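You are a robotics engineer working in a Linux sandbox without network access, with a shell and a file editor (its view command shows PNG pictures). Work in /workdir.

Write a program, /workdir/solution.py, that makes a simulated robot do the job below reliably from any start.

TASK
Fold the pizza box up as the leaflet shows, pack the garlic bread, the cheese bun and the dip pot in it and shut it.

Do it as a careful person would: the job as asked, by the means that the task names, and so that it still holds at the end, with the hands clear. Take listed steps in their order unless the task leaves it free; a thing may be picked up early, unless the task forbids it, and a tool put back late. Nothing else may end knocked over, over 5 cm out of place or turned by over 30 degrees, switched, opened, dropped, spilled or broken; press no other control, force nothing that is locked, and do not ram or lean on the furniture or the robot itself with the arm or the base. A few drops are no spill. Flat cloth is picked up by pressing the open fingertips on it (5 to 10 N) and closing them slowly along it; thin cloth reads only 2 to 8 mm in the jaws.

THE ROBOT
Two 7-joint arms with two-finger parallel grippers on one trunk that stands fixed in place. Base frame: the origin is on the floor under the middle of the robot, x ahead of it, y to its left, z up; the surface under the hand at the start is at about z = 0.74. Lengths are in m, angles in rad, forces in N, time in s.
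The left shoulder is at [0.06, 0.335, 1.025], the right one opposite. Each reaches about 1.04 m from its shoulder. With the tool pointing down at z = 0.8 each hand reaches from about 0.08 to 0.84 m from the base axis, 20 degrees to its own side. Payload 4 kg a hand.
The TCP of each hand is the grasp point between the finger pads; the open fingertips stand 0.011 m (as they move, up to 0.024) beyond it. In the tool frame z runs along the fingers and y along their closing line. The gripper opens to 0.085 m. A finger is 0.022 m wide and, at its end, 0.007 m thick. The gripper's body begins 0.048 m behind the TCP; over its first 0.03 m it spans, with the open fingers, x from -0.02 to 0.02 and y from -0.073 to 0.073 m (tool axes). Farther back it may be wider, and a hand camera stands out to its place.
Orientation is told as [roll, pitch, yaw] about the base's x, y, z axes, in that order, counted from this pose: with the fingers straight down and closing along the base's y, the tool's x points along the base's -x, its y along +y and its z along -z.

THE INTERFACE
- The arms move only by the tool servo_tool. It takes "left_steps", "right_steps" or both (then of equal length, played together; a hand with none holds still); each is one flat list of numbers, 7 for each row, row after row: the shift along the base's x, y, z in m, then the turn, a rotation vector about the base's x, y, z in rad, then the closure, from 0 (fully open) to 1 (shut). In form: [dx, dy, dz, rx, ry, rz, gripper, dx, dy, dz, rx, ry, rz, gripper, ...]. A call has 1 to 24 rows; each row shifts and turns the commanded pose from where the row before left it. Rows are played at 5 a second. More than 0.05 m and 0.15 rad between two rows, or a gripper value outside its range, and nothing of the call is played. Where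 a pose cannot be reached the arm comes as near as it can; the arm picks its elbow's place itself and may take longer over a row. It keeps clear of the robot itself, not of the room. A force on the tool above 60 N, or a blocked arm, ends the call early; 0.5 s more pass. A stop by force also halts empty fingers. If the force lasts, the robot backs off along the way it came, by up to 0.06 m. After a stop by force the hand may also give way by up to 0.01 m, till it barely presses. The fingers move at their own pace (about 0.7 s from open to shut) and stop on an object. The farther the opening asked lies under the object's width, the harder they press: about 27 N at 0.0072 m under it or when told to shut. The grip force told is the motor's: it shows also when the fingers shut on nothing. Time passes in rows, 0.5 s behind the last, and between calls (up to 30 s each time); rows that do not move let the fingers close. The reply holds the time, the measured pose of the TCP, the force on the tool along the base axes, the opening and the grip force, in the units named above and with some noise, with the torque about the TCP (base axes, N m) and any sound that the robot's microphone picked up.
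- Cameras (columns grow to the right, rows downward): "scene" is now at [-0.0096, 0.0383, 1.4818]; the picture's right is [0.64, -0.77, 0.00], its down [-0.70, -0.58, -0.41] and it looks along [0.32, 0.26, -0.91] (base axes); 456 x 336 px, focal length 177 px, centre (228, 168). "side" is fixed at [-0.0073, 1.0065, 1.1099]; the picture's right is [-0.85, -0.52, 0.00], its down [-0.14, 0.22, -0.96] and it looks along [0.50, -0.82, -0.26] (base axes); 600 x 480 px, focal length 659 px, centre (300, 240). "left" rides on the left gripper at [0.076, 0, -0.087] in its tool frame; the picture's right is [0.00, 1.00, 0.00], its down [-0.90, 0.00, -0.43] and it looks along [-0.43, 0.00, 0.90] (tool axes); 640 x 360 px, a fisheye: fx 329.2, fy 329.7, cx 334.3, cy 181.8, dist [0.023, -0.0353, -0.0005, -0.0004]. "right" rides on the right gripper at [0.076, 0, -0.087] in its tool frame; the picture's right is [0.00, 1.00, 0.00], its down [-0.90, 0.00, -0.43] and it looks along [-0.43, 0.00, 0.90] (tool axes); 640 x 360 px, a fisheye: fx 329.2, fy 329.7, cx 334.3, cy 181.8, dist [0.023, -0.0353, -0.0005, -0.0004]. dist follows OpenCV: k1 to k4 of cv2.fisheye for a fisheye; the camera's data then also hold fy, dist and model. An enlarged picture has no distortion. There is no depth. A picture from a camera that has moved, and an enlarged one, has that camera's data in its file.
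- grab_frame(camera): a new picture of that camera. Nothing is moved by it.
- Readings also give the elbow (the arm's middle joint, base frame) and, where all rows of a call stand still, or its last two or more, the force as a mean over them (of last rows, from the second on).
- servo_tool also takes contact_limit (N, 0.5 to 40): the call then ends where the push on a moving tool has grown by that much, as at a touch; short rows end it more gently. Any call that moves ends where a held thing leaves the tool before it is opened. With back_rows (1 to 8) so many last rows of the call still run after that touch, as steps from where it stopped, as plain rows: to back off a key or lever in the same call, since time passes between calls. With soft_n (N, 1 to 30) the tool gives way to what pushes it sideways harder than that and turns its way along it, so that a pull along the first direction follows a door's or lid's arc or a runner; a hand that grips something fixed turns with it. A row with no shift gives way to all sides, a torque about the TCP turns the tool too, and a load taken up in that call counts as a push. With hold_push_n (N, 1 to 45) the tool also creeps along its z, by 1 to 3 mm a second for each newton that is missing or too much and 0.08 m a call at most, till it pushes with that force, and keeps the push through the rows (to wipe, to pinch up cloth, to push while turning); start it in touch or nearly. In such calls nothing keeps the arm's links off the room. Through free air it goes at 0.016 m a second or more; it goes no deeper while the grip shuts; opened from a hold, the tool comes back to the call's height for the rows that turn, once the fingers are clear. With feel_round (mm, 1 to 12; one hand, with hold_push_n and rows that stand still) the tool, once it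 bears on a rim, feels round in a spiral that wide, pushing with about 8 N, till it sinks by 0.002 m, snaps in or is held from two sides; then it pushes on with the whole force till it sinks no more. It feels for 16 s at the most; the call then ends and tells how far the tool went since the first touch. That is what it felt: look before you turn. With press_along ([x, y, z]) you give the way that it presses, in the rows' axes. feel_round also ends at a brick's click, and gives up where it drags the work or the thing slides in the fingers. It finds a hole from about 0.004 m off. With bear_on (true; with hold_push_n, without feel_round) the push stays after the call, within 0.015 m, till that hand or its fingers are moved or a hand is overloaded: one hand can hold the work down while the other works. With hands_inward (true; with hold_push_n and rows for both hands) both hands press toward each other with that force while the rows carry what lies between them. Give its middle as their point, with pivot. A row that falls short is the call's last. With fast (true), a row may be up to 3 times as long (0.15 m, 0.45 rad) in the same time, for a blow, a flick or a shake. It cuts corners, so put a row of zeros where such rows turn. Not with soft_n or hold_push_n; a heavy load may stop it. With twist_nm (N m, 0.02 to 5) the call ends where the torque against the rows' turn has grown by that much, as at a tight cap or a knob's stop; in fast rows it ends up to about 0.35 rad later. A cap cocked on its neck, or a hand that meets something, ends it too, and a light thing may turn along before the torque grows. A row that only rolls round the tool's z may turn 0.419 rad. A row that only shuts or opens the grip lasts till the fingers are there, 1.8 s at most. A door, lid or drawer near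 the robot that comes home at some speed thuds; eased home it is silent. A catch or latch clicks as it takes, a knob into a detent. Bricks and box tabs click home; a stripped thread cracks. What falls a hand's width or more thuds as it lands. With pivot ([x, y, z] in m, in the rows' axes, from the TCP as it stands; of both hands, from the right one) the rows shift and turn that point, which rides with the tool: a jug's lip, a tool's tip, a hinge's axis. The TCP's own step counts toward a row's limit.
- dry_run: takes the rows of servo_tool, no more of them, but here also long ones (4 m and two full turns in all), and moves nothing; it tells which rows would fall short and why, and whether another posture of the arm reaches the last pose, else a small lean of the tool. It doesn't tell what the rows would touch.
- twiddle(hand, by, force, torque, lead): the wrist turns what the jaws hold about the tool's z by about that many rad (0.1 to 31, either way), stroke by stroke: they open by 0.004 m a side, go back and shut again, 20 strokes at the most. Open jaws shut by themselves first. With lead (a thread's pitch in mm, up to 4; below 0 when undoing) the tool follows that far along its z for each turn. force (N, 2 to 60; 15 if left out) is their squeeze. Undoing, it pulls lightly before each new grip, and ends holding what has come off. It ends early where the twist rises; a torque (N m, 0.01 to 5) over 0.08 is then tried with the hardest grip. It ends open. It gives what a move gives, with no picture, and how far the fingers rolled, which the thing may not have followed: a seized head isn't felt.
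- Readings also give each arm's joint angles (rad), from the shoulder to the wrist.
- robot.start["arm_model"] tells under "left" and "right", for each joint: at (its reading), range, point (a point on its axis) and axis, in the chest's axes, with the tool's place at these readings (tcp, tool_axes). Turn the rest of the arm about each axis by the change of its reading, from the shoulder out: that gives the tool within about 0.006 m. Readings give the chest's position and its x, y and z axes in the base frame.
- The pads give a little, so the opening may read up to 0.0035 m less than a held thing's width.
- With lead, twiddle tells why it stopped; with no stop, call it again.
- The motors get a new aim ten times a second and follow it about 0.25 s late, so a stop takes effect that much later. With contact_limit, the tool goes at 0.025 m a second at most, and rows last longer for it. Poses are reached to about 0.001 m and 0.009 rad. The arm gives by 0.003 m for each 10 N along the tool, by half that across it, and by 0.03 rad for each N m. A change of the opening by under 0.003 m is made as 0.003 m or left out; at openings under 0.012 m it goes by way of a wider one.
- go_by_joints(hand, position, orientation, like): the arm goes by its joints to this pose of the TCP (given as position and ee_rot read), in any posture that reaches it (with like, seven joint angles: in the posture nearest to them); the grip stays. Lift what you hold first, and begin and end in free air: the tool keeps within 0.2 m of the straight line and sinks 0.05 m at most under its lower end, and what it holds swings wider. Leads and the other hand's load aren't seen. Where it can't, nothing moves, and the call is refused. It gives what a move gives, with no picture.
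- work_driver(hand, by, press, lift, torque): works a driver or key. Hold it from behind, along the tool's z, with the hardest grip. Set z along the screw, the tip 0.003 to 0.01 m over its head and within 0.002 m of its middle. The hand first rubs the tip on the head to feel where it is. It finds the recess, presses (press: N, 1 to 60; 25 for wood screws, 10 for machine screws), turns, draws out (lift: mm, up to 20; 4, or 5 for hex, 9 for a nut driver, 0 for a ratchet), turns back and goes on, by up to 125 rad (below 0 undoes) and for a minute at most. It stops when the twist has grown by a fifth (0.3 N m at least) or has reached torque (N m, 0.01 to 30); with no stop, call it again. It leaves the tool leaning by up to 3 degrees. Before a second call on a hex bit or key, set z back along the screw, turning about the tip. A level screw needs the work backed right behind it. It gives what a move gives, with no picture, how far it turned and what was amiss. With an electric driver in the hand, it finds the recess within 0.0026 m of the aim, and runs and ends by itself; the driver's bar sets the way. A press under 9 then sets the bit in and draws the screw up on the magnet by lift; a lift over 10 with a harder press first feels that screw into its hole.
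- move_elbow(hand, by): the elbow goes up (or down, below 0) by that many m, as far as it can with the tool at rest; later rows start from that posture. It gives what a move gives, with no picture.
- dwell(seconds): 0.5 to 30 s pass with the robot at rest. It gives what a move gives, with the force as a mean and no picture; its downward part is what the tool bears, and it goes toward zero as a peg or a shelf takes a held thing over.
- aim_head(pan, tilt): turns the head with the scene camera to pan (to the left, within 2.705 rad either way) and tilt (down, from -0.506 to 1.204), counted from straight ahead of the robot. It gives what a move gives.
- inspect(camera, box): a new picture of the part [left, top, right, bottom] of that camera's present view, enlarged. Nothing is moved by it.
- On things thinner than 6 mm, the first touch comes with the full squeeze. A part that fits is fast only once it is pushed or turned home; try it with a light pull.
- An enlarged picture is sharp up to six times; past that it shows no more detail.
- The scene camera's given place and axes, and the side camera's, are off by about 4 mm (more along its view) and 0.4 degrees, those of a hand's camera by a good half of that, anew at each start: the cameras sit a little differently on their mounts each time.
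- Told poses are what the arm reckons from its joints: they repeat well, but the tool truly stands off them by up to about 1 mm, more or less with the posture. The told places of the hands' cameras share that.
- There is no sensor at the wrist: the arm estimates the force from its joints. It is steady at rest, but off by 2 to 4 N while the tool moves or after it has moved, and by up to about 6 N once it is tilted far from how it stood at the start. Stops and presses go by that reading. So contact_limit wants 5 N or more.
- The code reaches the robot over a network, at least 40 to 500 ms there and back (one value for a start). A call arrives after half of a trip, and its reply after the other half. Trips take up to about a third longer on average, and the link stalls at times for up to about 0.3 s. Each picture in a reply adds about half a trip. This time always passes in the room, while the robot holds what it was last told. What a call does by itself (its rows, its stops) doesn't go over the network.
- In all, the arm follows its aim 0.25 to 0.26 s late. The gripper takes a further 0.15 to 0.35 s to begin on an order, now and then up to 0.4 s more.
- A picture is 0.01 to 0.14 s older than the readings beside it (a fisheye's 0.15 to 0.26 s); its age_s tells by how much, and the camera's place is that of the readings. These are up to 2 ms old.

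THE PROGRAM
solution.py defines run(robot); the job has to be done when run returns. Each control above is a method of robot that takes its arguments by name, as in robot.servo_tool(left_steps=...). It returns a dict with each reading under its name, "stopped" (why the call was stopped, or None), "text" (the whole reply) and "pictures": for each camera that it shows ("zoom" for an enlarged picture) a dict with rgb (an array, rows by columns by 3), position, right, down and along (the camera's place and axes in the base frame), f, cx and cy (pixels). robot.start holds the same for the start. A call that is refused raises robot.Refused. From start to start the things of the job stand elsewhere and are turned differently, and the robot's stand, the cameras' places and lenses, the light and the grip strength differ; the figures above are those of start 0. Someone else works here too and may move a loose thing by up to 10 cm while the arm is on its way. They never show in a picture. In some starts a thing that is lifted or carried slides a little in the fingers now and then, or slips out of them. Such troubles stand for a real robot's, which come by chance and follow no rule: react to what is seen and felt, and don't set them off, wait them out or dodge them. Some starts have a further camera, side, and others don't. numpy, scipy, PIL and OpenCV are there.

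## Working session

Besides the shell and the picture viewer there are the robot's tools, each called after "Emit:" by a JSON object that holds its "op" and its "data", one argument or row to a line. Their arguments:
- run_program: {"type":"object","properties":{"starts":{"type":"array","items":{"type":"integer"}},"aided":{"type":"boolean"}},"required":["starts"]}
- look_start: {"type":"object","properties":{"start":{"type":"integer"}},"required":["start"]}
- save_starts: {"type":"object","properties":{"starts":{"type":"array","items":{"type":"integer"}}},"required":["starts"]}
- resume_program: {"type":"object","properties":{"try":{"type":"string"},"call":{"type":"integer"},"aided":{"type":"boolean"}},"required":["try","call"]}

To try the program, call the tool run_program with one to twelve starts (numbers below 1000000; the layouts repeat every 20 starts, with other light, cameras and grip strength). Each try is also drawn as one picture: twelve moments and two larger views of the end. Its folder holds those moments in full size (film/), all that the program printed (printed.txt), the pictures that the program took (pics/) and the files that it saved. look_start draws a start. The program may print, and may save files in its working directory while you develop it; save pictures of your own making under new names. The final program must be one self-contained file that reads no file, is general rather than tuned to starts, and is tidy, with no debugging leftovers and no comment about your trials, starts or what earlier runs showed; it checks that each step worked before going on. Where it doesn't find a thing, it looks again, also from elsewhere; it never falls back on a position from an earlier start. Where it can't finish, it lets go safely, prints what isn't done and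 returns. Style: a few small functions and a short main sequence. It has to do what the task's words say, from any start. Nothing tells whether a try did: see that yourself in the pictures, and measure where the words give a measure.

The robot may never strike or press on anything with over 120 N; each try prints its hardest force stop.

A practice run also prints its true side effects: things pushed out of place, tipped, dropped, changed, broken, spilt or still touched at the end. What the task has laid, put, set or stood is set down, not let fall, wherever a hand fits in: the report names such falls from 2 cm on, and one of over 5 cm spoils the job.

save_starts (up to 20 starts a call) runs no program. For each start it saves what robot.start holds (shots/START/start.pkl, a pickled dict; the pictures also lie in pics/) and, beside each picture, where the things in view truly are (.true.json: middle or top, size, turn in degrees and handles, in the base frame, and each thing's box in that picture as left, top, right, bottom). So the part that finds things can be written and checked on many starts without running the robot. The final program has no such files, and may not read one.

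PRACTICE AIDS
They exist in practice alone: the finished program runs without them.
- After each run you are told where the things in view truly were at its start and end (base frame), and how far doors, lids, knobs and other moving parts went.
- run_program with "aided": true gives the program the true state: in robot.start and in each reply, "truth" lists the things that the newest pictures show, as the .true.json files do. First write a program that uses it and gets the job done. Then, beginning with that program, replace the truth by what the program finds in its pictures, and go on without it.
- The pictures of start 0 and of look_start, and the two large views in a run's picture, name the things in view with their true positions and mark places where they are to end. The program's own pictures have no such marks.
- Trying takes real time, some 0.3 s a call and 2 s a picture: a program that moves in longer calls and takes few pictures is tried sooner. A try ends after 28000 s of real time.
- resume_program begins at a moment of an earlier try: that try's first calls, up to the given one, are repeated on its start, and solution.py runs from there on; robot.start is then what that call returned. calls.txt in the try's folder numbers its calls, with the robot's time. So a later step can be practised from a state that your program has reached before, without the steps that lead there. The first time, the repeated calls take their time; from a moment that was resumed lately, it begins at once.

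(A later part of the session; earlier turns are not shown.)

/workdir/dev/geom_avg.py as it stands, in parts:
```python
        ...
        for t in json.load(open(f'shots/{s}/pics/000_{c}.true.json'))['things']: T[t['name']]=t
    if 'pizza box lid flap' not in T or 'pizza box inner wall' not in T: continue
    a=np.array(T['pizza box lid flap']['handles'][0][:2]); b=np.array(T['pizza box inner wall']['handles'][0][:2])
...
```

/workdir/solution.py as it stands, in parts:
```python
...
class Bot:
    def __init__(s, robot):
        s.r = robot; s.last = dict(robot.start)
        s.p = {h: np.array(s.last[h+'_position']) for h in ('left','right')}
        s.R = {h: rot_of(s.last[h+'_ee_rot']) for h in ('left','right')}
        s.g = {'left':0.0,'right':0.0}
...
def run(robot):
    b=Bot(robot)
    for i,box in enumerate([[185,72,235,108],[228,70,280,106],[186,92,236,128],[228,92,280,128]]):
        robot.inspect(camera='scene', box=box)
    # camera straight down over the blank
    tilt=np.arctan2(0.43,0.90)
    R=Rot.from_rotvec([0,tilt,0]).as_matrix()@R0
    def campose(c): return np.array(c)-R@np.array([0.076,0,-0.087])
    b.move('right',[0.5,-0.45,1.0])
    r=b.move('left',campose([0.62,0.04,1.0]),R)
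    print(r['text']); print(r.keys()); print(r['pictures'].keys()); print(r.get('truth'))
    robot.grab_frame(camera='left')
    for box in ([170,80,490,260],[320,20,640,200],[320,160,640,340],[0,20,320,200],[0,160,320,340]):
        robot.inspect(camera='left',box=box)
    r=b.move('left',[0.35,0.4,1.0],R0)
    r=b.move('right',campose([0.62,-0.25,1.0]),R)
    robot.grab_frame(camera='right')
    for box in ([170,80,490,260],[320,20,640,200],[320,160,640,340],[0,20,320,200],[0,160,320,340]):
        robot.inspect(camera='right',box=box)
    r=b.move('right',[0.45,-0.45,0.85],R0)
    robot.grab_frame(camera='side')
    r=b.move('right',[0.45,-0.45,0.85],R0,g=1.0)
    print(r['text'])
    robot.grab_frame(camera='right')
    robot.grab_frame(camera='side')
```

View /workdir/dev/t.png

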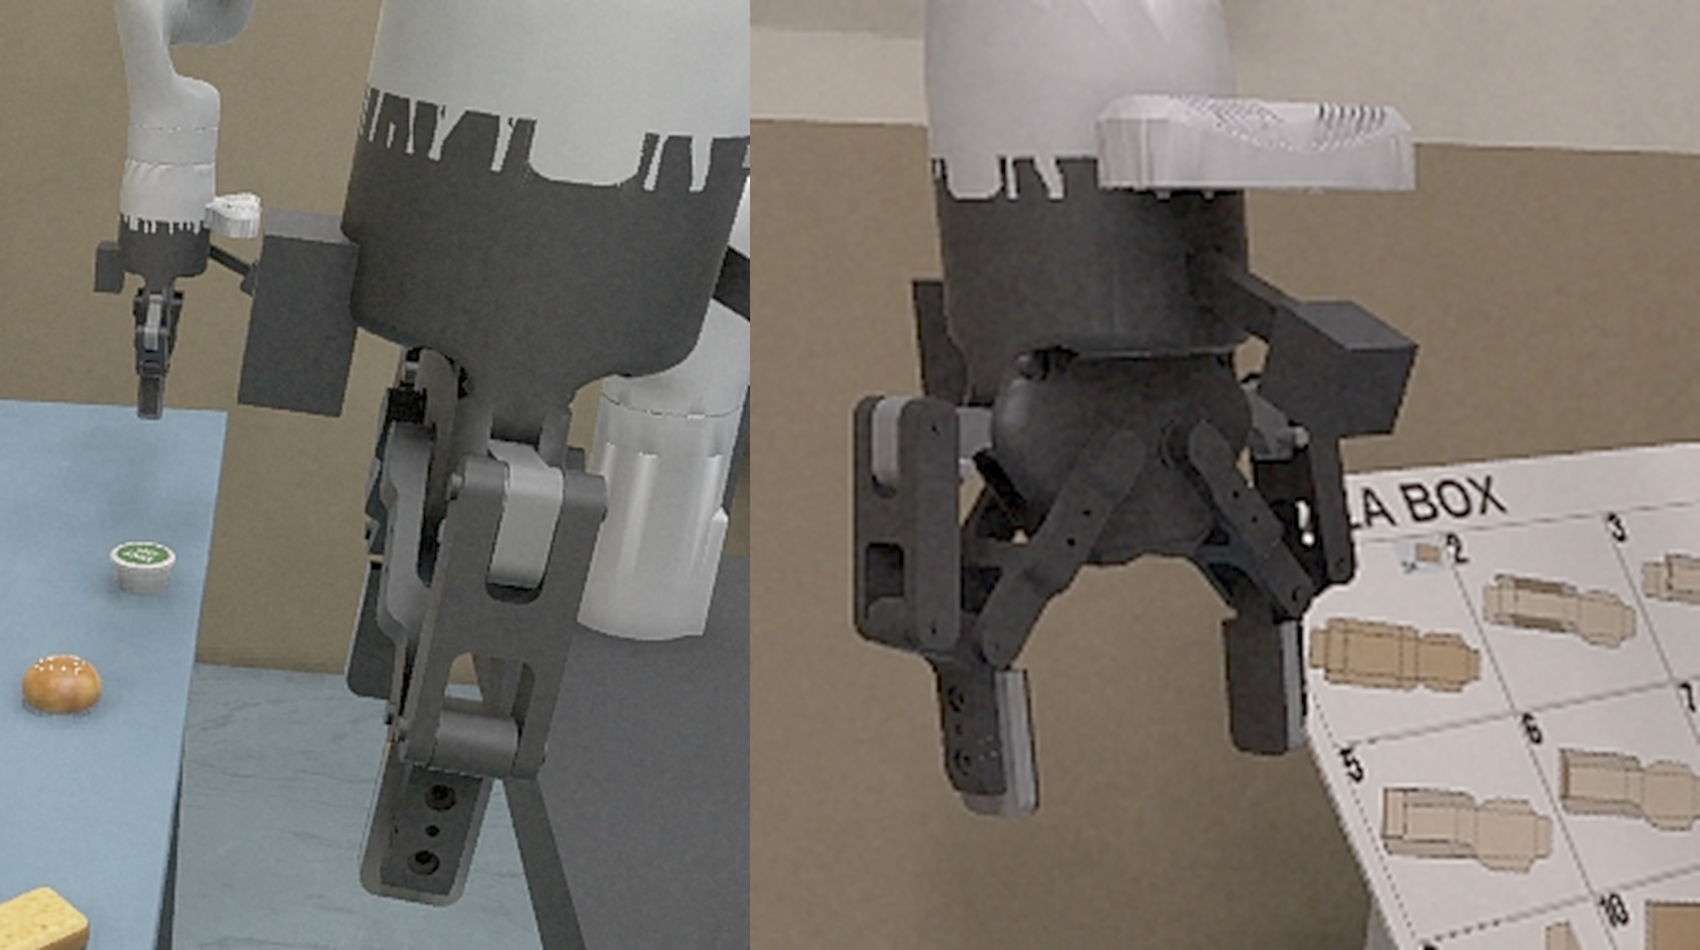

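```bash
cd /workdir && cat > dev/lib1.py <<'E'
import numpy as np, cv2
from PIL import Image
from scipy.spatial.transform import Rotation as Rot
np.set_printoptions(precision=1, suppress=True, linewidth=200)
R0 = np.diag([-1.0, 1.0, -1.0])
TIP = 0.024
HANDS=('left','right')
def rot_of(rpy): return Rot.from_euler('xyz', rpy).as_matrix() @ R0
def rv(axis, deg): return Rot.from_rotvec(np.array(axis,float)*np.radians(deg)).as_matrix()
def ori(yaw=0, rx=0, ry=0):
    """tool orientation in box axes: yaw about z first, then lean about x, then y (deg)"""
    return rv([0,1,0],ry)@rv([1,0,0],rx)@rv([0,0,1],yaw)@R0
class Bot:
    def __init__(s, robot):
        s.r = robot; s.last = dict(robot.start)
        s.p={}; s.R={}; s.g={}
        for h in HANDS:
            s.rebase(h); s.g[h]=float(np.clip(1-s.last[h+'_opening']/0.085,0,1))
        s.O=np.zeros(3); s.A=np.eye(3); s.n=0
    def rebase(s,h):
        s.p[h]=np.array(s.last[h+'_position']); s.R[h]=rot_of(s.last[h+'_ee_rot'])
    def truth(s):
        return {t['name'].replace('pizza box ',''):t for t in s.last.get('truth',[])}
    def box_from_truth(s):
        T=s.truth()
        if 'left side' not in T or 'right side' not in T or 'front wall' not in T:
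            s.last=s.r.dwell(seconds=0.5); T=s.truth()
        L={'left side':(-81.4,0),'right side':(81.4,0),'front wall':(0,-86.6),'back wall':(0,86.6)}
        if abs(T['back wall']['now'])<1: L['lid']=(0,134.6)
        if abs(T['back wall']['now'])+abs(T['lid']['now'])<1: L.update({'lid flap':(0,297.8),'left lid wing':(-77,216.5),'right lid wing':(77,216.5)})
        a=np.array([complex(*v) for v in L.values()])/1000; b=np.array([complex(*T[n]['pivot'][:2]) for n in L])
        q=np.sum((b-b.mean())*np.conj(a-a.mean())); q/=abs(q); c=b.mean()-q*a.mean()
        s.O=np.array([c.real,c.imag,0.74]); s.A=rv([0,0,1],np.degrees(np.angle(q)))
        return s.O, np.degrees(np.angle(q))
    def W(s,p): return s.O+s.A@(np.array(p,float)/1000)
    def pose(s,p,R,g=None,off=(0,0,TIP)):
        Rw=s.A@R
        return (s.W(p)-Rw@np.array(off),Rw,g)
    def tip(s,h,off=(0,0,TIP)):
        p=np.array(s.last[h+'_position'])+rot_of(s.last[h+'_ee_rot'])@np.array(off)
        return s.A.T@(p-s.O)*1000
    def force(s,h): return s.A.T@np.array(s.last.get(h+'_mean force',s.last[h+'_contact_force']))
    def play(s, step=0.04, turn=0.12, **kw):
        paths={h:kw.pop(h) for h in HANDS if h in kw}
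        paths={h:([v] if isinstance(v,tuple) else v) for h,v in paths.items()}
        rows={h:[] for h in paths}
        for i in range(max(len(v) for v in paths.values())):
            seg={}; n=1
            for h,v in paths.items():
                p,R,g=v[min(i,len(v)-1)]
                g=s.g[h] if g is None else g
                d=p-s.p[h]; w=Rot.from_matrix(R@s.R[h].T).as_rotvec()
                n=max(n,int(np.ceil(np.linalg.norm(d)/step-1e-6)),int(np.ceil(np.linalg.norm(w)/turn-1e-6)))
                seg[h]=(d,w,g); s.p[h]=p; s.R[h]=R; s.g[h]=g
            for h,(d,w,g) in seg.items(): rows[h]+=[list(d/n)+list(w/n)+[g]]*n
        N=len(next(iter(rows.values())))
        for i in range(0,N,24):
            s.last=s.r.servo_tool(**{h+'_steps':[float(x) for r in rows[h][i:i+24] for x in r] for h in rows},**kw)
            odd=[l for l in s.last['text'].split('\n') if not l.startswith(('clock','left_','right_','chest','head pan','left joints allow','right joints allow'))]
            if odd: print('   !',' | '.join(odd)[:400])
            short=any('out of reach' in k for k in s.last)
            if s.last['stopped'] or short:
                for h in rows: s.rebase(h)
                return False
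        if 'hold_push_n' in kw or 'soft_n' in kw:
            for h in rows: s.rebase(h)
        return True
    def show(s,tag='',hands=HANDS,parts=None):
        T=s.truth(); out=[f"{tag} t={s.last['clock']}"]
        for h in hands:
            out.append(f"{h[0].upper()} tip{s.tip(h)} F{s.force(h)} o={s.last[h+'_opening']*1000:.1f}")
        if T:
            b=T['pizza box']; out.append(f"box{s.A.T@(np.array(b['centre'])-s.O)*1000} y{b['yaw']} t{b['tilt']}")
            out.append(' '.join(f"{''.join(w[0] for w in n.split())}={t['now']:.0f}" for n,t in sorted(T.items()) if 'now' in t and abs(t['now'])>=0.5))
        print(' '.join(out))
    def snap(s,name,cam='side',at=(0,0,20),half=0.2):
        pic=s.r.start['pictures'].get(cam) if cam in('side','scene') and 'pictures' in s.r.start and cam in s.r.start['pictures'] else None
        if pic is None: pic=s.r.grab_frame(camera=cam)['pictures'][cam]
        if cam in HANDS:
            Image.fromarray(pic['rgb']).save(name+'.png'); return
        P=s.W(at)-pic['position']; z=P@pic['along']; u=pic['f']*(P@pic['right'])/z+pic['cx']; v=pic['f']*(P@pic['down'])/z+pic['cy']
        H,Wd=pic['rgb'].shape[:2]; a=pic['f']*half/z; b=a*H/Wd
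        r=s.r.inspect(camera=cam,box=[int(max(0,u-a)),int(max(0,v-b)),int(min(Wd,u+a)),int(min(H,v+b))])
        Image.fromarray(r['pictures']['zoom']['rgb']).save(name+'.png')
E
cat > dev/e1.py <<'E'
def run(robot):
    b=Bot(robot); print(b.box_from_truth())
    RL=ori(0,-25); RR=ori(0,0)
    b.play(left=b.pose([30,70,100],RL,1),right=b.pose([-145,-20,100],RR,1)); b.show('above')
    b.play(left=b.pose([30,70,20],RL,1),right=b.pose([-145,-20,12],RR,1)); b.show('near')
    for z in (4,2,1,0,-1,-2,-3):
        b.play(right=[b.pose([-145,-20,z],RR)]); b.show(f'z{z}',['right'])
    b.play(right=[b.pose([-145,-20,-3],RR)]*3); b.show('still',['right'])
    b.play(right=[b.pose([-145,-20,5],RR)]); b.show('up',['right'])
    b.play(right=[b.pose([-145,-20,-10],RR)],contact_limit=5,step=0.002); b.show('touch',['right']); print(b.last['stopped'])
    b.play(right=[b.pose([-145,-20,5],RR)]); b.show('up',['right'])
    b.play(left=[b.pose([30,70,-10],RL)],contact_limit=5,step=0.002); b.show('touch',['left'])
    b.play(left=[(b.p['left'],b.R['left'],1)]*10,hold_push_n=15,bear_on=True); b.show('bear',['left'])
    b.snap('a','side',(-60,0,50))
    b.snap('b','scene',(-60,0,50))
    b.play(right=[b.pose([-145,-20,1],RR)]); b.show('down')
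    for x in (-142,-141,-140,-139,-138):
        b.play(right=[b.pose([x,-20,1],RR)]); b.show(f'x{x}')
    for a in (5,10,15,20,30,40,50,60):
        r=47.0; t=np.radians(a)
        b.play(right=[b.pose([-81.4-r*np.cos(t)-10,-20,1+r*np.sin(t)*0.9],RR)]); b.show(f'a{a}')
    b.snap('c','side',(-60,0,50))
    b.play(right=[b.pose([-160,-20,45],RR)]); b.show(f'rel')
    b.last=robot.dwell(seconds=5); b.show('dwell')
E
cat dev/lib1.py dev/e1.py > solution.py
```

```text
(no output)
```

Emit:
{"op": "run_program", "data": {
  "starts": [12],
  "aided": true
}}

```text
start 12: the program crashed; ended at 1 s after 1 calls; force stops 0; side effects: none; picture: runs/004_start12/film.png
truly, at the start (base frame, m): pizza box middle [0.462, 0.018, 0.741], turned -4.0 degrees; garlic bread middle [0.308, 0.176, 0.751], turned -97.0 degrees; pizza box inside top [0.462, 0.02, 0.743], turned -4.0 degrees; cheese bun middle [0.381, -0.257, 0.753], turned 124.0 degrees; dip pot middle [0.282, -0.022, 0.753], turned 155.0 degrees; pizza box back wall middle [0.471, 0.129, 0.741], turned to -0.0 degrees (shut 90.0, open 0.0); pizza box lid middle [0.478, 0.234, 0.741], turned to 0.0 degrees (shut 90.0, open 0.0); pizza box right back ear middle [0.576, 0.12, 0.741], turned to 0.0 degrees (shut 90.0, open 0.0); pizza box right lid wing middle [0.574, 0.23, 0.741], turned to 0.0 degrees (shut 90.0, open 0.0); pizza box left lid wing middle [0.383, 0.244, 0.741], turned to 0.0 degrees (shut 90.0, open 0.0); pizza box left back ear middle [0.365, 0.136, 0.741], turned to 0.0 degrees (shut 90.0, open 0.0); pizza box lid flap middle [0.486, 0.334, 0.741], turned to 0.0 degrees (shut 90.0, open 0.0); pizza box right side middle [0.568, 0.01, 0.741], turned to 0.0 degrees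 (shut 90.0, open 0.0); pizza box inner wall middle [0.45, -0.147, 0.741], turned to 0.0 degrees (shut 90.0, open 0.0); pizza box wall top middle [0.452, -0.12, 0.741], turned to -0.0 degrees (shut 90.0, open 0.0); pizza box left side middle [0.357, 0.026, 0.741], turned to 0.0 degrees (shut 90.0, open 0.0)
truly, at the end (base frame, m): pizza box middle [0.462, 0.018, 0.741], turned -4.0 degrees; garlic bread middle [0.308, 0.176, 0.751], turned -97.0 degrees; pizza box inside top [0.462, 0.02, 0.743], turned -4.0 degrees; cheese bun middle [0.381, -0.257, 0.753], turned 124.0 degrees; dip pot middle [0.282, -0.022, 0.753], turned 155.0 degrees; pizza box back wall middle [0.471, 0.129, 0.741], turned to -0.0 degrees (shut 90.0, open 0.0); pizza box lid middle [0.478, 0.234, 0.741], turned to 0.0 degrees (shut 90.0, open 0.0); pizza box right back ear middle [0.576, 0.12, 0.741], turned to 0.0 degrees (shut 90.0, open 0.0); pizza box right lid wing middle [0.574, 0.23, 0.741], turned to 0.0 degrees (shut 90.0, open 0.0); pizza box left lid wing middle [0.383, 0.244, 0.741], turned to 0.0 degrees (shut 90.0, open 0.0); pizza box left back ear middle [0.365, 0.136, 0.741], turned to 0.0 degrees (shut 90.0, open 0.0); pizza box lid flap middle [0.486, 0.334, 0.741], turned to 0.0 degrees (shut 90.0, open 0.0); pizza box right side middle [0.568, 0.01, 0.741], turned to 0.0 degrees (shut 90.0, open 0.0); pizza box inner wall middle [0.45, -0.147, 0.741], turned to 0.0 degrees (shut 90.0, open 0.0); pizza box wall top middle [0.452, -0.12, 0.741], turned to -0.0 degrees (shut 90.0, open 0.0); pizza box left side middle [0.357, 0.026, 0.741], turned to 0.0 degrees (shut 90.0, open 0.0)
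truly, parts that move: pizza box back wall turns from 90 (shut) to 0 (open) degrees: -0 at the start, -0 to -0 on the way, -0 at the end; pizza box lid turns from 90 (shut) to 0 (open) degrees: 0 at the start, 0 to 0 on the way, 0 at the end; pizza box right back ear turns from 90 (shut) to 0 (open) degrees: 0 at the start, 0 to 0 on the way, 0 at the end; pizza box right lid wing turns from 90 (shut) to 0 (open) degrees: 0 at the start, 0 to 0 on the way, 0 at the end; pizza box left lid wing turns from 90 (shut) to 0 (open) degrees: 0 at the start, 0 to 0 on the way, 0 at the end; pizza box left back ear turns from 90 (shut) to 0 (open) degrees: 0 at the start, 0 to 0 on the way, 0 at the end; pizza box lid flap turns from 90 (shut) to 0 (open) degrees: 0 at the start, 0 to 0 on the way, 0 at the end; pizza box right side turns from 90 (shut) to 0 (open) degrees: 0 at the start, 0 to 0 on the way, 0 at the end
Traceback (most recent call last):
  File "solution.py", line 86, in run
    b=Bot(robot); print(b.box_from_truth())
                        ~~~~~~~~~~~~~~~~^^
  File "solution.py", line 31, in box_from_truth
    a=np.array([complex(*v) for v in L.values()])/1000; b=np.array([complex(*T[n]['pivot'][:2]) for n in L])
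                                                                             ~^^^
KeyError: 'front wall'
```

```bash
cd /workdir; d=$(ls -d runs/* | tail -1); cat $d/printed.txt
```

```text
Traceback (most recent call last):
  File "solution.py", line 86, in run
    b=Bot(robot); print(b.box_from_truth())
                        ~~~~~~~~~~~~~~~~^^
  File "solution.py", line 31, in box_from_truth
    a=np.array([complex(*v) for v in L.values()])/1000; b=np.array([complex(*T[n]['pivot'][:2]) for n in L])
                                                                             ~^^^
KeyError: 'front wall'
```

```bash
cd /workdir && python3 - <<'E'
s=open('dev/lib1.py').read()
a=s.index("        T=s.truth()\n        if 'left side' not in T"); b=s.index("        a=np.array([complex")
s=s[:a]+"""        s.play(left=(s.p['left'],s.R['left'],None)); T=s.truth(); print(len(T),'things')
        L={'left side':(-81.4,0),'right side':(81.4,0),'front wall':(0,-86.6),'back wall':(0,86.6)}
        flat=lambda *ns: all(abs(T.get(n,{'now':0})['now'])<1 for n in ns)
        if flat('back wall'): L['lid']=(0,134.6)
        if flat('back wall','lid'): L.update({'lid flap':(0,297.8),'left lid wing':(-77,216.5),'right lid wing':(77,216.5)})
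        L={n:v for n,v in L.items() if n in T}
"""+s[b:]
open('dev/lib1.py','w').write(s)
E
cat dev/lib1.py dev/e1.py > solution.py
```

```text
(no output)
```

Emit:
{"op": "run_program", "data": {
  "starts": [12],
  "aided": true
}}

```text
start 12: the program ran to its end; ended at 43 s after 35 calls; force stops 0; side effects: bread box is still touched; picture: runs/005_start12/film.png
truly, at the start (base frame, m): pizza box middle [0.462, 0.018, 0.741], turned -4.0 degrees; garlic bread middle [0.308, 0.176, 0.751], turned -97.0 degrees; pizza box inside top [0.462, 0.02, 0.743], turned -4.0 degrees; cheese bun middle [0.381, -0.257, 0.753], turned 124.0 degrees; dip pot middle [0.282, -0.022, 0.753], turned 155.0 degrees; pizza box back wall middle [0.471, 0.129, 0.741], turned to -0.0 degrees (shut 90.0, open 0.0); pizza box lid middle [0.478, 0.234, 0.741], turned to 0.0 degrees (shut 90.0, open 0.0); pizza box right back ear middle [0.576, 0.12, 0.741], turned to 0.0 degrees (shut 90.0, open 0.0); pizza box right lid wing middle [0.574, 0.23, 0.741], turned to 0.0 degrees (shut 90.0, open 0.0); pizza box left lid wing middle [0.383, 0.244, 0.741], turned to 0.0 degrees (shut 90.0, open 0.0); pizza box left back ear middle [0.365, 0.136, 0.741], turned to 0.0 degrees (shut 90.0, open 0.0); pizza box lid flap middle [0.486, 0.334, 0.741], turned to 0.0 degrees (shut 90.0, open 0.0); pizza box right side middle [0.568, 0.01, 0.741], turned to 0.0 degrees (shut 90.0, open 0.0); pizza box inner wall middle [0.45, -0.147, 0.741], turned to 0.0 degrees (shut 90.0, open 0.0); pizza box wall top middle [0.452, -0.12, 0.741], turned to -0.0 degrees (shut 90.0, open 0.0); pizza box left side middle [0.357, 0.026, 0.741], turned to 0.0 degrees (shut 90.0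, open 0.0)
truly, at the end (base frame, m): pizza box middle [0.464, 0.014, 0.741], turned -4.0 degrees; garlic bread middle [0.308, 0.176, 0.751], turned -97.0 degrees; pizza box inside top [0.464, 0.016, 0.743], turned -4.0 degrees; cheese bun middle [0.381, -0.257, 0.753], turned 124.0 degrees; dip pot middle [0.282, -0.022, 0.753], turned 155.0 degrees; pizza box back wall middle [0.472, 0.125, 0.742], turned to 0.0 degrees (shut 90.0, open 0.0); pizza box right back ear middle [0.578, 0.116, 0.742], turned to 0.0 degrees (shut 90.0, open 0.0); pizza box left side middle [0.359, 0.022, 0.742], turned to 0.0 degrees (shut 90.0, open 0.0); pizza box right side middle [0.569, 0.006, 0.742], turned to 0.0 degrees (shut 90.0, open 0.0); pizza box left front ear middle [0.35, -0.09, 0.742], turned to -0.0 degrees (shut 90.0, open 0.0); pizza box left back ear middle [0.367, 0.132, 0.742], turned to 0.0 degrees (shut 90.0, open 0.0); pizza box lid middle [0.481, 0.23, 0.742], turned to -0.0 degrees (shut 90.0, open 0.0); pizza box right lid wing middle [0.576, 0.226, 0.742], turned to 0.0 degrees (shut 90.0, open 0.0); pizza box left lid wing middle [0.385, 0.241, 0.742], turned to 0.0 degrees (shut 90.0, open 0.0); pizza box front wall middle [0.456, -0.096, 0.742], turned to -0.0 degrees (shut 90.0, open 0.0); pizza box right front ear middle [0.561, -0.106, 0.742], turned to 0.0 degrees (shut 90.0, open 0.0)
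truly, parts that move: pizza box back wall turns from 90 (shut) to 0 (open) degrees: -0 at the start, -0 to -0 on the way, 0 at the end; pizza box lid turns from 90 (shut) to 0 (open) degrees: 0 at the start, 0 to 0 on the way, -0 at the end; pizza box right back ear turns from 90 (shut) to 0 (open) degrees: 0 at the start, 0 to 0 on the way, 0 at the end; pizza box right lid wing turns from 90 (shut) to 0 (open) degrees: 0 at the start, 0 to 0 on the way, 0 at the end; pizza box left lid wing turns from 90 (shut) to 0 (open) degrees: 0 at the start, 0 to 0 on the way, 0 at the end; pizza box left back ear turns from 90 (shut) to 0 (open) degrees: 0 at the start, 0 to 0 on the way, 0 at the end; pizza box lid flap turns from 90 (shut) to 0 (open) degrees: 0 at the start, 0 to 0 on the way, 0 at the end; pizza box right side turns from 90 (shut) to 0 (open) degrees: 0 at the start, 0 to 0 on the way, 0 at the end
 as much as was asked; the commanded pose now lies on the row's line, as far along as the tool got
touch t=19.2 L tip[29.4 69.5  4.6] F[2.1 1.2 1.5] o=0.0 box[0.6 0.1 1. ] y-4.0 t0 
bear t=21.9 L tip[30.7 67.2  3.5] F[-1.4  6.3 11.8] o=0.0 box[ 1.8 -1.8  1. ] y-4.0 t0 
down t=23.8 L tip[30.7 67.   3.5] F[-1.6  6.4 13.9] o=0.0 R tip[-145.6  -20.3    1.3] F[0.4 0.5 1.8] o=0.0 box[ 1.8 -2.8  1. ] y-4.0 t0 
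x-142 t=24.6 L tip[30.7 67.   3.5] F[-1.5  6.4 14. ] o=0.0 R tip[-142.3  -20.5    1.5] F[-0.1  0.7  0.8] o=0.0 box[ 1.8 -2.8  1. ] y-4.0 t0 
x-141 t=25.5 L tip[30.8 66.9  3.5] F[-1.4  6.2 13.8] o=0.0 R tip[-141.5  -20.8    1.6] F[-0.4  0.4  0.9] o=0.0 box[ 1.8 -2.8  1. ] y-4.0 t0 
x-140 t=26.4 L tip[30.9 66.8  3.5] F[-1.4  6.1 13.8] o=0.0 R tip[-140.8  -20.8    1.7] F[-0.7  0.8  0.6] o=0.0 box[ 1.8 -2.8  1. ] y-4.0 t0 
x-139 t=27.4 L tip[30.9 66.7  3.5] F[-1.3  6.  13.7] o=0.0 R tip[-139.1  -20.4    0.9] F[ 0.1  0.9 -0.4] o=0.0 box[ 1.8 -2.8  1. ] y-4.0 t0 
x-138 t=28.3 L tip[31.  66.7  3.5] F[-1.2  5.9 13.7] o=0.0 R tip[-138.8  -20.4    0.9] F[-0.2  0.5 -0.7] o=0.0 box[ 1.8 -2.8  1. ] y-4.0 t0 
a5 t=29.2 L tip[31.  66.6  3.7] F[-1.2  5.9 13.7] o=0.0 R tip[-138.7  -20.7    5.5] F[-0.1  0.5 -0.4] o=0.0 box[ 1.8 -2.8  1. ] y-4.0 t0 
a10 t=30.2 L tip[31.  66.6  3.7] F[-1.   5.7 13.5] o=0.0 R tip[-138.   -20.5    9. ] F[ 0.3  0.5 -0.4] o=0.0 box[ 1.8 -2.8  1. ] y-4.0 t0 
a15 t=31.1 L tip[31.  66.5  3.7] F[-1.   5.6 13.6] o=0.0 R tip[-136.9  -20.7   12.4] F[-0.5 -0.4 -1.6] o=0.0 box[ 1.8 -2.8  1. ] y-4.0 t0 
a20 t=32.0 L tip[31.1 66.5  3.7] F[-1.   5.6 13.5] o=0.0 R tip[-136.   -21.    15.5] F[-0.6  1.  -1. ] o=0.0 box[ 1.8 -2.8  1. ] y-4.0 t0 
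a30 t=32.9 L tip[31.1 66.4  3.7] F[-0.9  5.3 13.4] o=0.0 R tip[-132.8  -20.2   23. ] F[-1.5 -0.   0.9] o=0.0 box[ 1.8 -2.8  1. ] y-4.0 t0 
a40 t=33.8 L tip[31.1 66.3  3.7] F[-0.9  5.4 13.6] o=0.0 R tip[-127.2  -20.9   28.4] F[-1.2  1.3 -0.9] o=0.0 box[ 1.8 -2.8  1. ] y-4.0 t0 
a50 t=34.7 L tip[31.1 66.3  3.7] F[-0.9  5.3 13.5] o=0.0 R tip[-122.1  -20.3   33.7] F[-0.3 -0.   0. ] o=0.0 box[ 1.8 -2.8  1. ] y-4.0 t0 
a60 t=35.6 L tip[31.1 66.3  3.7] F[-0.9  5.2 13.6] o=0.0 R tip[-114.8  -20.3   38.4] F[-1.5 -0.2 -0.3] o=0.0 box[ 1.8 -2.8  1. ] y-4.0 t0 
rel t=37.3 L tip[31.2 66.2  3.7] F[-0.6  5.  13.3] o=0.0 R tip[-160.3  -21.1   45.2] F[-0.8  0.1 -0.3] o=0.0 box[ 1.8 -2.8  1. ] y-4.0 t0 
dwell t=43.0 L tip[31.3 65.9  3.4] F[-0.6  4.9 13.3] o=0.0 R tip[-160.  -21.   45.] F[-0.7  0.2 -0.5] o=0.0 box[ 1.9 -3.8  1. ] y-4.0 t0
```

```bash
cd /workdir; d=$(ls -d runs/* | tail -1); cat $d/printed.txt
```

```text
16 things
(array([0.5, 0. , 0.7]), np.float64(-4.302710660766243))
above t=3.6 L tip[29.6 69.7 99.6] F[0.7 1.2 1.3] o=0.0 R tip[-145.4  -19.7   99.7] F[0.6 0.8 0.5] o=0.0 box[-0.4  0.   1. ] y-4.0 t0 
near t=5.1 L tip[29.4 69.5 19.3] F[0.7 1.7 1. ] o=0.0 R tip[-146.3  -20.5   11.5] F[1.1 0.2 1.6] o=0.0 box[-0.4  0.   1. ] y-4.0 t0 
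z4 t=6.0 R tip[-145.6  -19.7    3.9] F[ 0.3 -0.9  2.3] o=0.0 box[-0.4  0.   1. ] y-4.0 t0 
z2 t=6.9 R tip[-145.1  -20.5    1.8] F[ 0.2 -1.5  2.2] o=0.0 box[-0.4  0.   1. ] y-4.0 t0 
z1 t=7.8 R tip[-145.3  -20.3    0.8] F[-0.3 -1.6  1.7] o=0.0 box[-0.4  0.   1. ] y-4.0 t0 
z0 t=8.7 R tip[-145.3  -20.4    0.2] F[ 0.1 -1.2  2.1] o=0.0 box[-0.4  0.   1. ] y-4.0 t0 
z-1 t=9.6 R tip[-145.4  -20.4    0.1] F[-0.3 -1.6  4.3] o=0.0 box[-0.4  0.   1. ] y-4.0 t0 
z-2 t=10.5 R tip[-145.4  -20.4    0.1] F[-0.4 -2.1  6.8] o=0.0 box[-0.4  0.   1. ] y-4.0 t0 
z-3 t=11.4 R tip[-145.3  -20.4    0.1] F[-0.5 -2.9  9.4] o=0.0 box[-0.4  0.   1. ] y-4.0 t0 
still t=12.7 R tip[-145.3  -20.4    0.1] F[-0.8 -2.8  9. ] o=0.0 box[-0.4  0.   1. ] y-4.0 t0 
up t=13.7 R tip[-145.3  -20.6    5.1] F[-0.  -1.1  0.6] o=0.0 box[-0.4  0.   1. ] y-4.0 t0 
   ! stopped in row 5 (right hand): the force on the tool changed by as much as was asked; the commanded pose now lies on the row's line, as far along as the tool got
touch t=15.4 R tip[-144.9  -20.    -0.1] F[ 0.4 -0.4  2.5] o=0.0 box[-0.4  0.   1. ] y-4.0 t0 
stopped in row 5 (right hand): the force on the tool changed by as much as was asked; the commanded pose now lies on the row's line, as far along as the tool got
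up t=16.3 R tip[-145.1  -20.4    5.5] F[0.1 0.4 1.2] o=0.0 box[-0.4  0.   1. ] y-4.0 t0 
   ! stopped in row 11 (left hand): the force on the tool changed by as much as was asked; the commanded pose now lies on the row's line, as far along as the tool got
touch t=19.2 L tip[29.4 69.5  4.6] F[2.1 1.2 1.5] o=0.0 box[0.6 0.1 1. ] y-4.0 t0 
bear t=21.9 L tip[30.7 67.2  3.5] F[-1.4  6.3 11.8] o=0.0 box[ 1.8 -1.8  1. ] y-4.0 t0 
down t=23.8 L tip[30.7 67.   3.5] F[-1.6  6.4 13.9] o=0.0 R tip[-145.6  -20.3    1.3] F[0.4 0.5 1.8] o=0.0 box[ 1.8 -2.8  1. ] y-4.0 t0 
x-142 t=24.6 L tip[30.7 67.   3.5] F[-1.5  6.4 14. ] o=0.0 R tip[-142.3  -20.5    1.5] F[-0.1  0.7  0.8] o=0.0 box[ 1.8 -2.8  1. ] y-4.0 t0 
x-141 t=25.5 L tip[30.8 66.9  3.5] F[-1.4  6.2 13.8] o=0.0 R tip[-141.5  -20.8    1.6] F[-0.4  0.4  0.9] o=0.0 box[ 1.8 -2.8  1. ] y-4.0 t0 
x-140 t=26.4 L tip[30.9 66.8  3.5] F[-1.4  6.1 13.8] o=0.0 R tip[-140.8  -20.8    1.7] F[-0.7  0.8  0.6] o=0.0 box[ 1.8 -2.8  1. ] y-4.0 t0 
x-139 t=27.4 L tip[30.9 66.7  3.5] F[-1.3  6.  13.7] o=0.0 R tip[-139.1  -20.4    0.9] F[ 0.1  0.9 -0.4] o=0.0 box[ 1.8 -2.8  1. ] y-4.0 t0 
x-138 t=28.3 L tip[31.  66.7  3.5] F[-1.2  5.9 13.7] o=0.0 R tip[-138.8  -20.4    0.9] F[-0.2  0.5 -0.7] o=0.0 box[ 1.8 -2.8  1. ] y-4.0 t0 
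a5 t=29.2 L tip[31.  66.6  3.7] F[-1.2  5.9 13.7] o=0.0 R tip[-138.7  -20.7    5.5] F[-0.1  0.5 -0.4] o=0.0 box[ 1.8 -2.8  1. ] y-4.0 t0 
a10 t=30.2 L tip[31.  66.6  3.7] F[-1.   5.7 13.5] o=0.0 R tip[-138.   -20.5    9. ] F[ 0.3  0.5 -0.4] o=0.0 box[ 1.8 -2.8  1. ] y-4.0 t0 
a15 t=31.1 L tip[31.  66.5  3.7] F[-1.   5.6 13.6] o=0.0 R tip[-136.9  -20.7   12.4] F[-0.5 -0.4 -1.6] o=0.0 box[ 1.8 -2.8  1. ] y-4.0 t0 
a20 t=32.0 L tip[31.1 66.5  3.7] F[-1.   5.6 13.5] o=0.0 R tip[-136.   -21.    15.5] F[-0.6  1.  -1. ] o=0.0 box[ 1.8 -2.8  1. ] y-4.0 t0 
a30 t=32.9 L tip[31.1 66.4  3.7] F[-0.9  5.3 13.4] o=0.0 R tip[-132.8  -20.2   23. ] F[-1.5 -0.   0.9] o=0.0 box[ 1.8 -2.8  1. ] y-4.0 t0 
a40 t=33.8 L tip[31.1 66.3  3.7] F[-0.9  5.4 13.6] o=0.0 R tip[-127.2  -20.9   28.4] F[-1.2  1.3 -0.9] o=0.0 box[ 1.8 -2.8  1. ] y-4.0 t0 
a50 t=34.7 L tip[31.1 66.3  3.7] F[-0.9  5.3 13.5] o=0.0 R tip[-122.1  -20.3   33.7] F[-0.3 -0.   0. ] o=0.0 box[ 1.8 -2.8  1. ] y-4.0 t0 
a60 t=35.6 L tip[31.1 66.3  3.7] F[-0.9  5.2 13.6] o=0.0 R tip[-114.8  -20.3   38.4] F[-1.5 -0.2 -0.3] o=0.0 box[ 1.8 -2.8  1. ] y-4.0 t0 
rel t=37.3 L tip[31.2 66.2  3.7] F[-0.6  5.  13.3] o=0.0 R tip[-160.3  -21.1   45.2] F[-0.8  0.1 -0.3] o=0.0 box[ 1.8 -2.8  1. ] y-4.0 t0 
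dwell t=43.0 L tip[31.3 65.9  3.4] F[-0.6  4.9 13.3] o=0.0 R tip[-160.  -21.   45.] F[-0.7  0.2 -0.5] o=0.0 box[ 1.9 -3.8  1. ] y-4.0 t0 
```

```bash
cd /workdir && cat > dev/sheet.py <<'E'
import sys,glob,os
from PIL import Image, ImageDraw
d=sorted(glob.glob('/workdir/runs/*'))[-1]
args=sys.argv[1:]
if args and args[0].startswith('@'): d=glob.glob('/workdir/runs/'+args[0][1:]+'*')[0]; args=args[1:]
fs=[os.path.join(d,a+'.png') for a in args] or [f for f in sorted(glob.glob(d+'/*.png'),key=lambda f:os.path.basename(f)) if not f.endswith('film.png')]
n=len(fs); cols=min(n,3 if n!=4 else 2); w=600 if cols==3 else 760; h=int(w*0.76)
W=Image.new('RGB',(w*cols,h*((n+cols-1)//cols)))
for i,f in enumerate(fs):
    im=Image.open(f).convert('RGB'); k=min(w/im.width,h/im.height); im=im.resize((int(im.width*k),int(im.height*k)),Image.LANCZOS).point(lambda v:int(255*(v/255)**0.8))
    ImageDraw.Draw(im).text((4,4),os.path.basename(f),fill=(255,255,0)); W.paste(im,((i%cols)*w,(i//cols)*h))
W.save('/workdir/dev/t.png'); print(d,W.size)
E
python3 dev/sheet.py
```

```text
/workdir/runs/005_start12 (1800, 456)
```

View /workdir/dev/t.png

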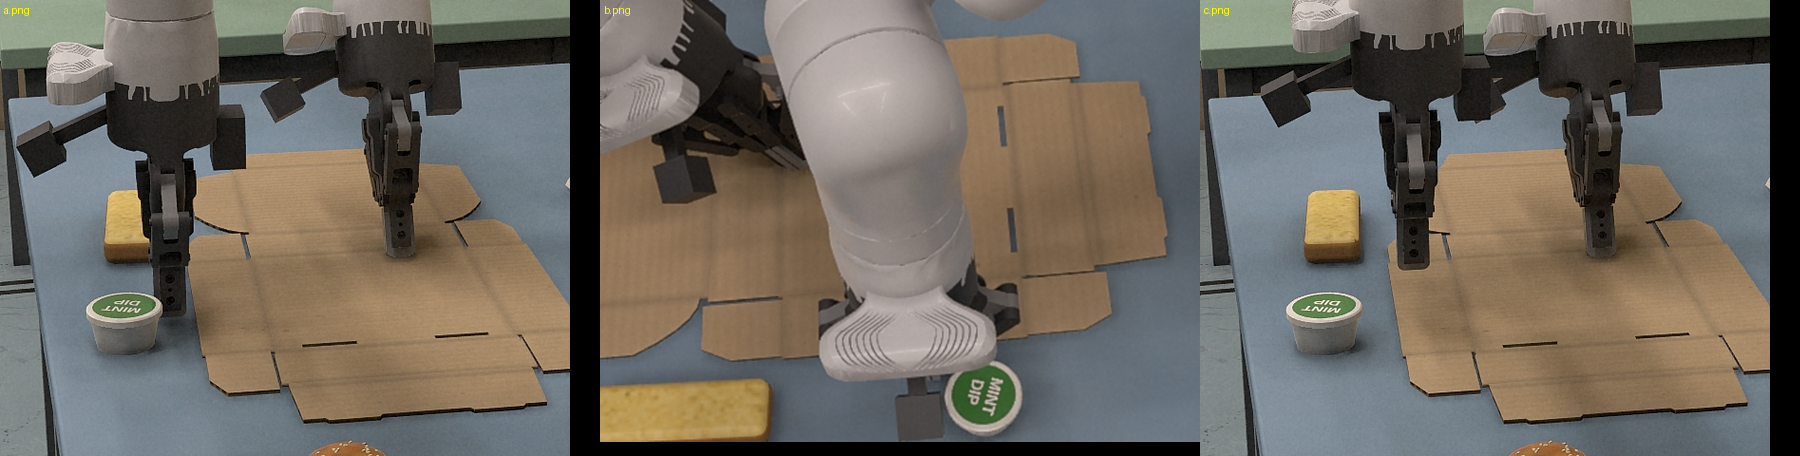

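```bash
cd /workdir && cat > dev/e1.py <<'E'
def run(robot):
    b=Bot(robot); print(b.box_from_truth())
    RL=ori(0,-15); RR=ori(0,0)
    b.play(left=b.pose([30,60,100],RL,1),right=b.pose([-145,0,100],RR,1))
    b.play(left=b.pose([30,60,10],RL,1),right=b.pose([-145,0,10],RR,1))
    b.play(left=b.pose([30,60,-3],RL,1),right=b.pose([-145,0,0.3],RR,1),step=0.004); b.show('hold')
    for x in (-141,-139,-138,-137,-136,-135):
        b.play(right=[b.pose([x,0,0.3],RR)]); b.show(f'x{x}')
    b.snap('a','side',(-100,0,20),0.08)
    for a in (3,6,10,15,20,30,40,50,60):
        r=43.5; t=np.radians(a)
        b.play(right=[b.pose([-81.4-r*np.cos(t)-10,0,0.3+r*np.sin(t)*0.9],RR)]); b.show(f'a{a}')
    b.snap('c','side',(-100,0,20),0.08)
    b.play(right=[b.pose([-160,0,45],RR)]); b.show(f'rel')
E
cat dev/lib1.py dev/e1.py > solution.py
```

```text
(no output)
```

Emit:
{"op": "run_program", "data": {
  "starts": [12],
  "aided": true
}}

```text
start 12: the program ran to its end; ended at 24 s after 22 calls; force stops 0; side effects: bread box is still touched; picture: runs/006_start12/film.png
truly, at the start (base frame, m): pizza box middle [0.462, 0.018, 0.741], turned -4.0 degrees; garlic bread middle [0.308, 0.176, 0.751], turned -97.0 degrees; pizza box inside top [0.462, 0.02, 0.743], turned -4.0 degrees; cheese bun middle [0.381, -0.257, 0.753], turned 124.0 degrees; dip pot middle [0.282, -0.022, 0.753], turned 155.0 degrees; pizza box back wall middle [0.471, 0.129, 0.741], turned to -0.0 degrees (shut 90.0, open 0.0); pizza box lid middle [0.478, 0.234, 0.741], turned to 0.0 degrees (shut 90.0, open 0.0); pizza box right back ear middle [0.576, 0.12, 0.741], turned to 0.0 degrees (shut 90.0, open 0.0); pizza box right lid wing middle [0.574, 0.23, 0.741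], turned to 0.0 degrees (shut 90.0, open 0.0); pizza box left lid wing middle [0.383, 0.244, 0.741], turned to 0.0 degrees (shut 90.0, open 0.0); pizza box left back ear middle [0.365, 0.136, 0.741], turned to 0.0 degrees (shut 90.0, open 0.0); pizza box lid flap middle [0.486, 0.334, 0.741], turned to 0.0 degrees (shut 90.0, open 0.0); pizza box right side middle [0.568, 0.01, 0.741], turned to 0.0 degrees (shut 90.0, open 0.0); pizza box inner wall middle [0.45, -0.147, 0.741], turned to 0.0 degrees (shut 90.0, open 0.0); pizza box wall top middle [0.452, -0.12, 0.741], turned to -0.0 degrees (shut 90.0, open 0.0); pizza box left side middle [0.357, 0.026, 0.741], turned to 0.0 degrees (shut 90.0, open 0.0)
truly, at the end (base frame, m): pizza box middle [0.465, 0.017, 0.741], turned -4.0 degrees; garlic bread middle [0.308, 0.176, 0.751], turned -97.0 degrees; pizza box inside top [0.465, 0.019, 0.743], turned -4.0 degrees; cheese bun middle [0.381, -0.257, 0.753], turned 124.0 degrees; dip pot middle [0.282, -0.022, 0.753], turned 155.0 degrees; pizza box back wall middle [0.473, 0.128, 0.741], turned to 0.0 degrees (shut 90.0, open 0.0); pizza box left side middle [0.36, 0.024, 0.742], turned to 1.3 degrees (shut 90.0, open 0.0); pizza box right back ear middle [0.578, 0.12, 0.742], turned to 0.0 degrees (shut 90.0, open 0.0); pizza box right side middle [0.571, 0.01, 0.742], turned to 0.0 degrees (shut 90.0, open 0.0); pizza box left back ear middle [0.367, 0.134, 0.742], turned to 0.0 degrees (shut 90.0, open 0.0); pizza box left front ear middle [0.352, -0.088, 0.742], turned to 0.0 degrees (shut 90.0, open 0.0); pizza box lid middle [0.48, 0.233, 0.742], turned to -0.0 degrees (shut 90.0, open 0.0); pizza box right lid wing middle [0.575, 0.23, 0.742], turned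 to 0.0 degrees (shut 90.0, open 0.0); pizza box front wall middle [0.458, -0.094, 0.742], turned to 0.0 degrees (shut 90.0, open 0.0); pizza box right front ear middle [0.563, -0.102, 0.742], turned to 0.0 degrees (shut 90.0, open 0.0); pizza box left lid wing middle [0.384, 0.242, 0.742], turned to 0.0 degrees (shut 90.0, open 0.0)
truly, parts that move: pizza box back wall turns from 90 (shut) to 0 (open) degrees: -0 at the start, -0 to -0 on the way, 0 at the end; pizza box lid turns from 90 (shut) to 0 (open) degrees: 0 at the start, 0 to 0 on the way, -0 at the end; pizza box right back ear turns from 90 (shut) to 0 (open) degrees: 0 at the start, 0 to 0 on the way, 0 at the end; pizza box right lid wing turns from 90 (shut) to 0 (open) degrees: 0 at the start, 0 to 0 on the way, 0 at the end; pizza box left lid wing turns from 90 (shut) to 0 (open) degrees: 0 at the start, 0 to 0 on the way, 0 at the end; pizza box left back ear turns from 90 (shut) to 0 (open) degrees: 0 at the start, 0 to 0 on the way, 0 at the end; pizza box lid flap turns from 90 (shut) to 0 (open) degrees: 0 at the start, 0 to 0 on the way, 0 at the end; pizza box right side turns from 90 (shut) to 0 (open) degrees: 0 at the start, 0 to 0 on the way, 0 at the end
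16 things
(array([0.5, 0. , 0.7]), np.float64(-4.302710660766243))
hold t=7.1 L tip[29.9 59.9  2.9] F[-3.3  3.6 13.9] o=0.0 R tip[-144.7   -1.5    1.3] F[-1.   0.1  2.1] o=0.0 box[-0.4  0.   1. ] y-4.0 t0 
x-141 t=8.8 L tip[30.  59.8  2.9] F[-3.2  3.6 14. ] o=0.0 R tip[-141.2   -0.9    0.2] F[-1.9  1.1  0.9] o=0.0 box[-0.4  0.   1. ] y-4.0 t0 
x-139 t=9.7 L tip[30.1 59.7  2.9] F[-2.9  3.3 13.8] o=0.0 R tip[-140.    -0.9    0.6] F[-2.9  1.1  2.1] o=0.0 box[0.6 0.1 1. ] y-4.0 t0 
x-138 t=10.6 L tip[31.1 59.6  2.9] F[-2.2  2.6 13.8] o=0.0 R tip[-139.4   -0.8    0.7] F[-5.  -0.3  2.2] o=0.0 box[0.6 0.1 1. ] y-4.0 t0 
x-137 t=11.6 L tip[31.4 59.6  2.9] F[-1.2  2.3 13.8] o=0.0 R tip[-138.8   -1.1    0.7] F[-5.7  0.6  2.1] o=0.0 box[1.6 0.2 1. ] y-4.0 t0 
x-136 t=12.4 L tip[31.6 59.5  2.9] F[-1.   2.1 13.5] o=0.0 R tip[-138.5   -0.9    0.7] F[-6.4 -0.6  2.4] o=0.0 box[ 1.7 -0.8  1. ] y-4.0 t0 
x-135 t=13.3 L tip[31.9 59.3  3.1] F[-0.1  2.2 13.4] o=0.0 R tip[-138.1   -0.8    1. ] F[-6.9 -0.3  2.4] o=0.0 box[ 1.7 -0.8  1. ] y-4.0 t0 
a3 t=14.8 L tip[32.3 59.2  3.2] F[ 1.   2.1 13.1] o=0.0 R tip[-137.3   -1.3    2.4] F[-6.1  0.1  0.5] o=0.0 box[ 2.7 -0.8  1. ] y-4.0 t0 ls=2
a6 t=15.7 L tip[32.4 59.2  3.2] F[ 1.3  2.  13. ] o=0.0 R tip[-137.1   -0.2    4.1] F[-6.1 -0.9  0. ] o=0.0 box[ 2.7 -0.8  1. ] y-4.0 t0 ls=2
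a10 t=16.7 L tip[32.4 59.1  3.2] F[ 1.1  2.1 13.1] o=0.0 R tip[-134.    -0.4    7.3] F[-1.9  0.4  1. ] o=0.0 box[ 2.7 -0.8  1. ] y-4.0 t0 ls=1
a15 t=17.6 L tip[32.4 59.1  3.2] F[ 1.   2.1 13.2] o=0.0 R tip[-133.    -0.7   10.7] F[-0.8  0.1  1. ] o=0.0 box[ 2.7 -0.8  1. ] y-4.0 t0 ls=1
a20 t=18.5 L tip[32.4 59.1  3.2] F[ 1.   2.1 13.1] o=0.0 R tip[-132.2   -0.7   13.8] F[-1.2  0.6  0.7] o=0.0 box[ 2.7 -0.8  1. ] y-4.0 t0 ls=1
a30 t=19.4 L tip[32.3 59.1  3.2] F[ 1.1  2.1 13. ] o=0.0 R tip[-129.4   -0.7   20.6] F[ 0.   1.2 -0.3] o=0.0 box[ 2.7 -0.8  1. ] y-4.0 t0 ls=1
a40 t=20.2 L tip[32.3 59.1  3.2] F[ 1.   2.1 13.2] o=0.0 R tip[-125.1   -1.1   26. ] F[-1.9  1.9 -1.2] o=0.0 box[ 2.7 -0.8  1. ] y-4.0 t0 ls=1
a50 t=21.1 L tip[32.3 59.1  3.2] F[ 1.   2.1 13.2] o=0.0 R tip[-119.6   -0.6   30.7] F[-1.6 -0.3 -1.2] o=0.0 box[ 2.7 -0.8  1. ] y-4.0 t0 ls=1
a60 t=22.1 L tip[32.3 59.1  3.2] F[ 1.1  2.  13.2] o=0.0 R tip[-113.2   -0.2   35. ] F[-0.1 -0.6 -0.8] o=0.0 box[ 2.7 -0.8  1. ] y-4.0 t0 ls=1
rel t=23.7 L tip[32.3 59.1  3.2] F[ 1.3  1.8 12.6] o=0.0 R tip[-160.3   -0.5   45.5] F[ 1.3 -0.5 -0.4] o=0.0 box[ 2.7 -0.8  1. ] y-4.0 t0 ls=1
```

```bash
cd /workdir && cat > dev/e1.py <<'E'
def run(robot):
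    b=Bot(robot); print(b.box_from_truth())
    RL=ori(0,-15); RR=ori(90,0,-12); off=(0,0.0425,0.011)
    P=lambda x,z,R=RR,y=15: b.pose([x,y,z],R,0,off)
    sh=lambda tag: (b.show(tag), print('      corner',b.tip('right',off)))
    b.play(left=b.pose([45,60,100],RL,1),right=P(-135,100))
    b.play(left=b.pose([45,60,10],RL,1),right=P(-135,10))
    b.play(left=b.pose([45,60,-8],RL,1),right=P(-135,1.3),step=0.004); sh('hold')
    for x in (-130,-127,-124,-121):
        b.play(right=[P(x,1.3)]); sh(f'x{x}')
    b.snap('a','side',(-100,0,20),0.08)
    arc=lambda a,r: P(-81.4-r*np.cos(np.radians(a)),1.3+r*np.sin(np.radians(a)))
    b.play(right=[arc(a,39.6) for a in (5,10,15)]); sh('15')
    b.snap('b','side',(-100,0,20),0.08)
    b.play(right=[arc(a,39.6) for a in (22,30)]); sh('30')
    b.play(right=[arc(a,36) for a in (40,50,60)]); sh('60')
    b.snap('c','side',(-100,0,20),0.08)
    b.play(right=[arc(a,36) for a in (50,40,30)]+[P(-135,10)]); sh(f'rel')
E
cat dev/lib1.py dev/e1.py > solution.py
```

```text
(no output)
```

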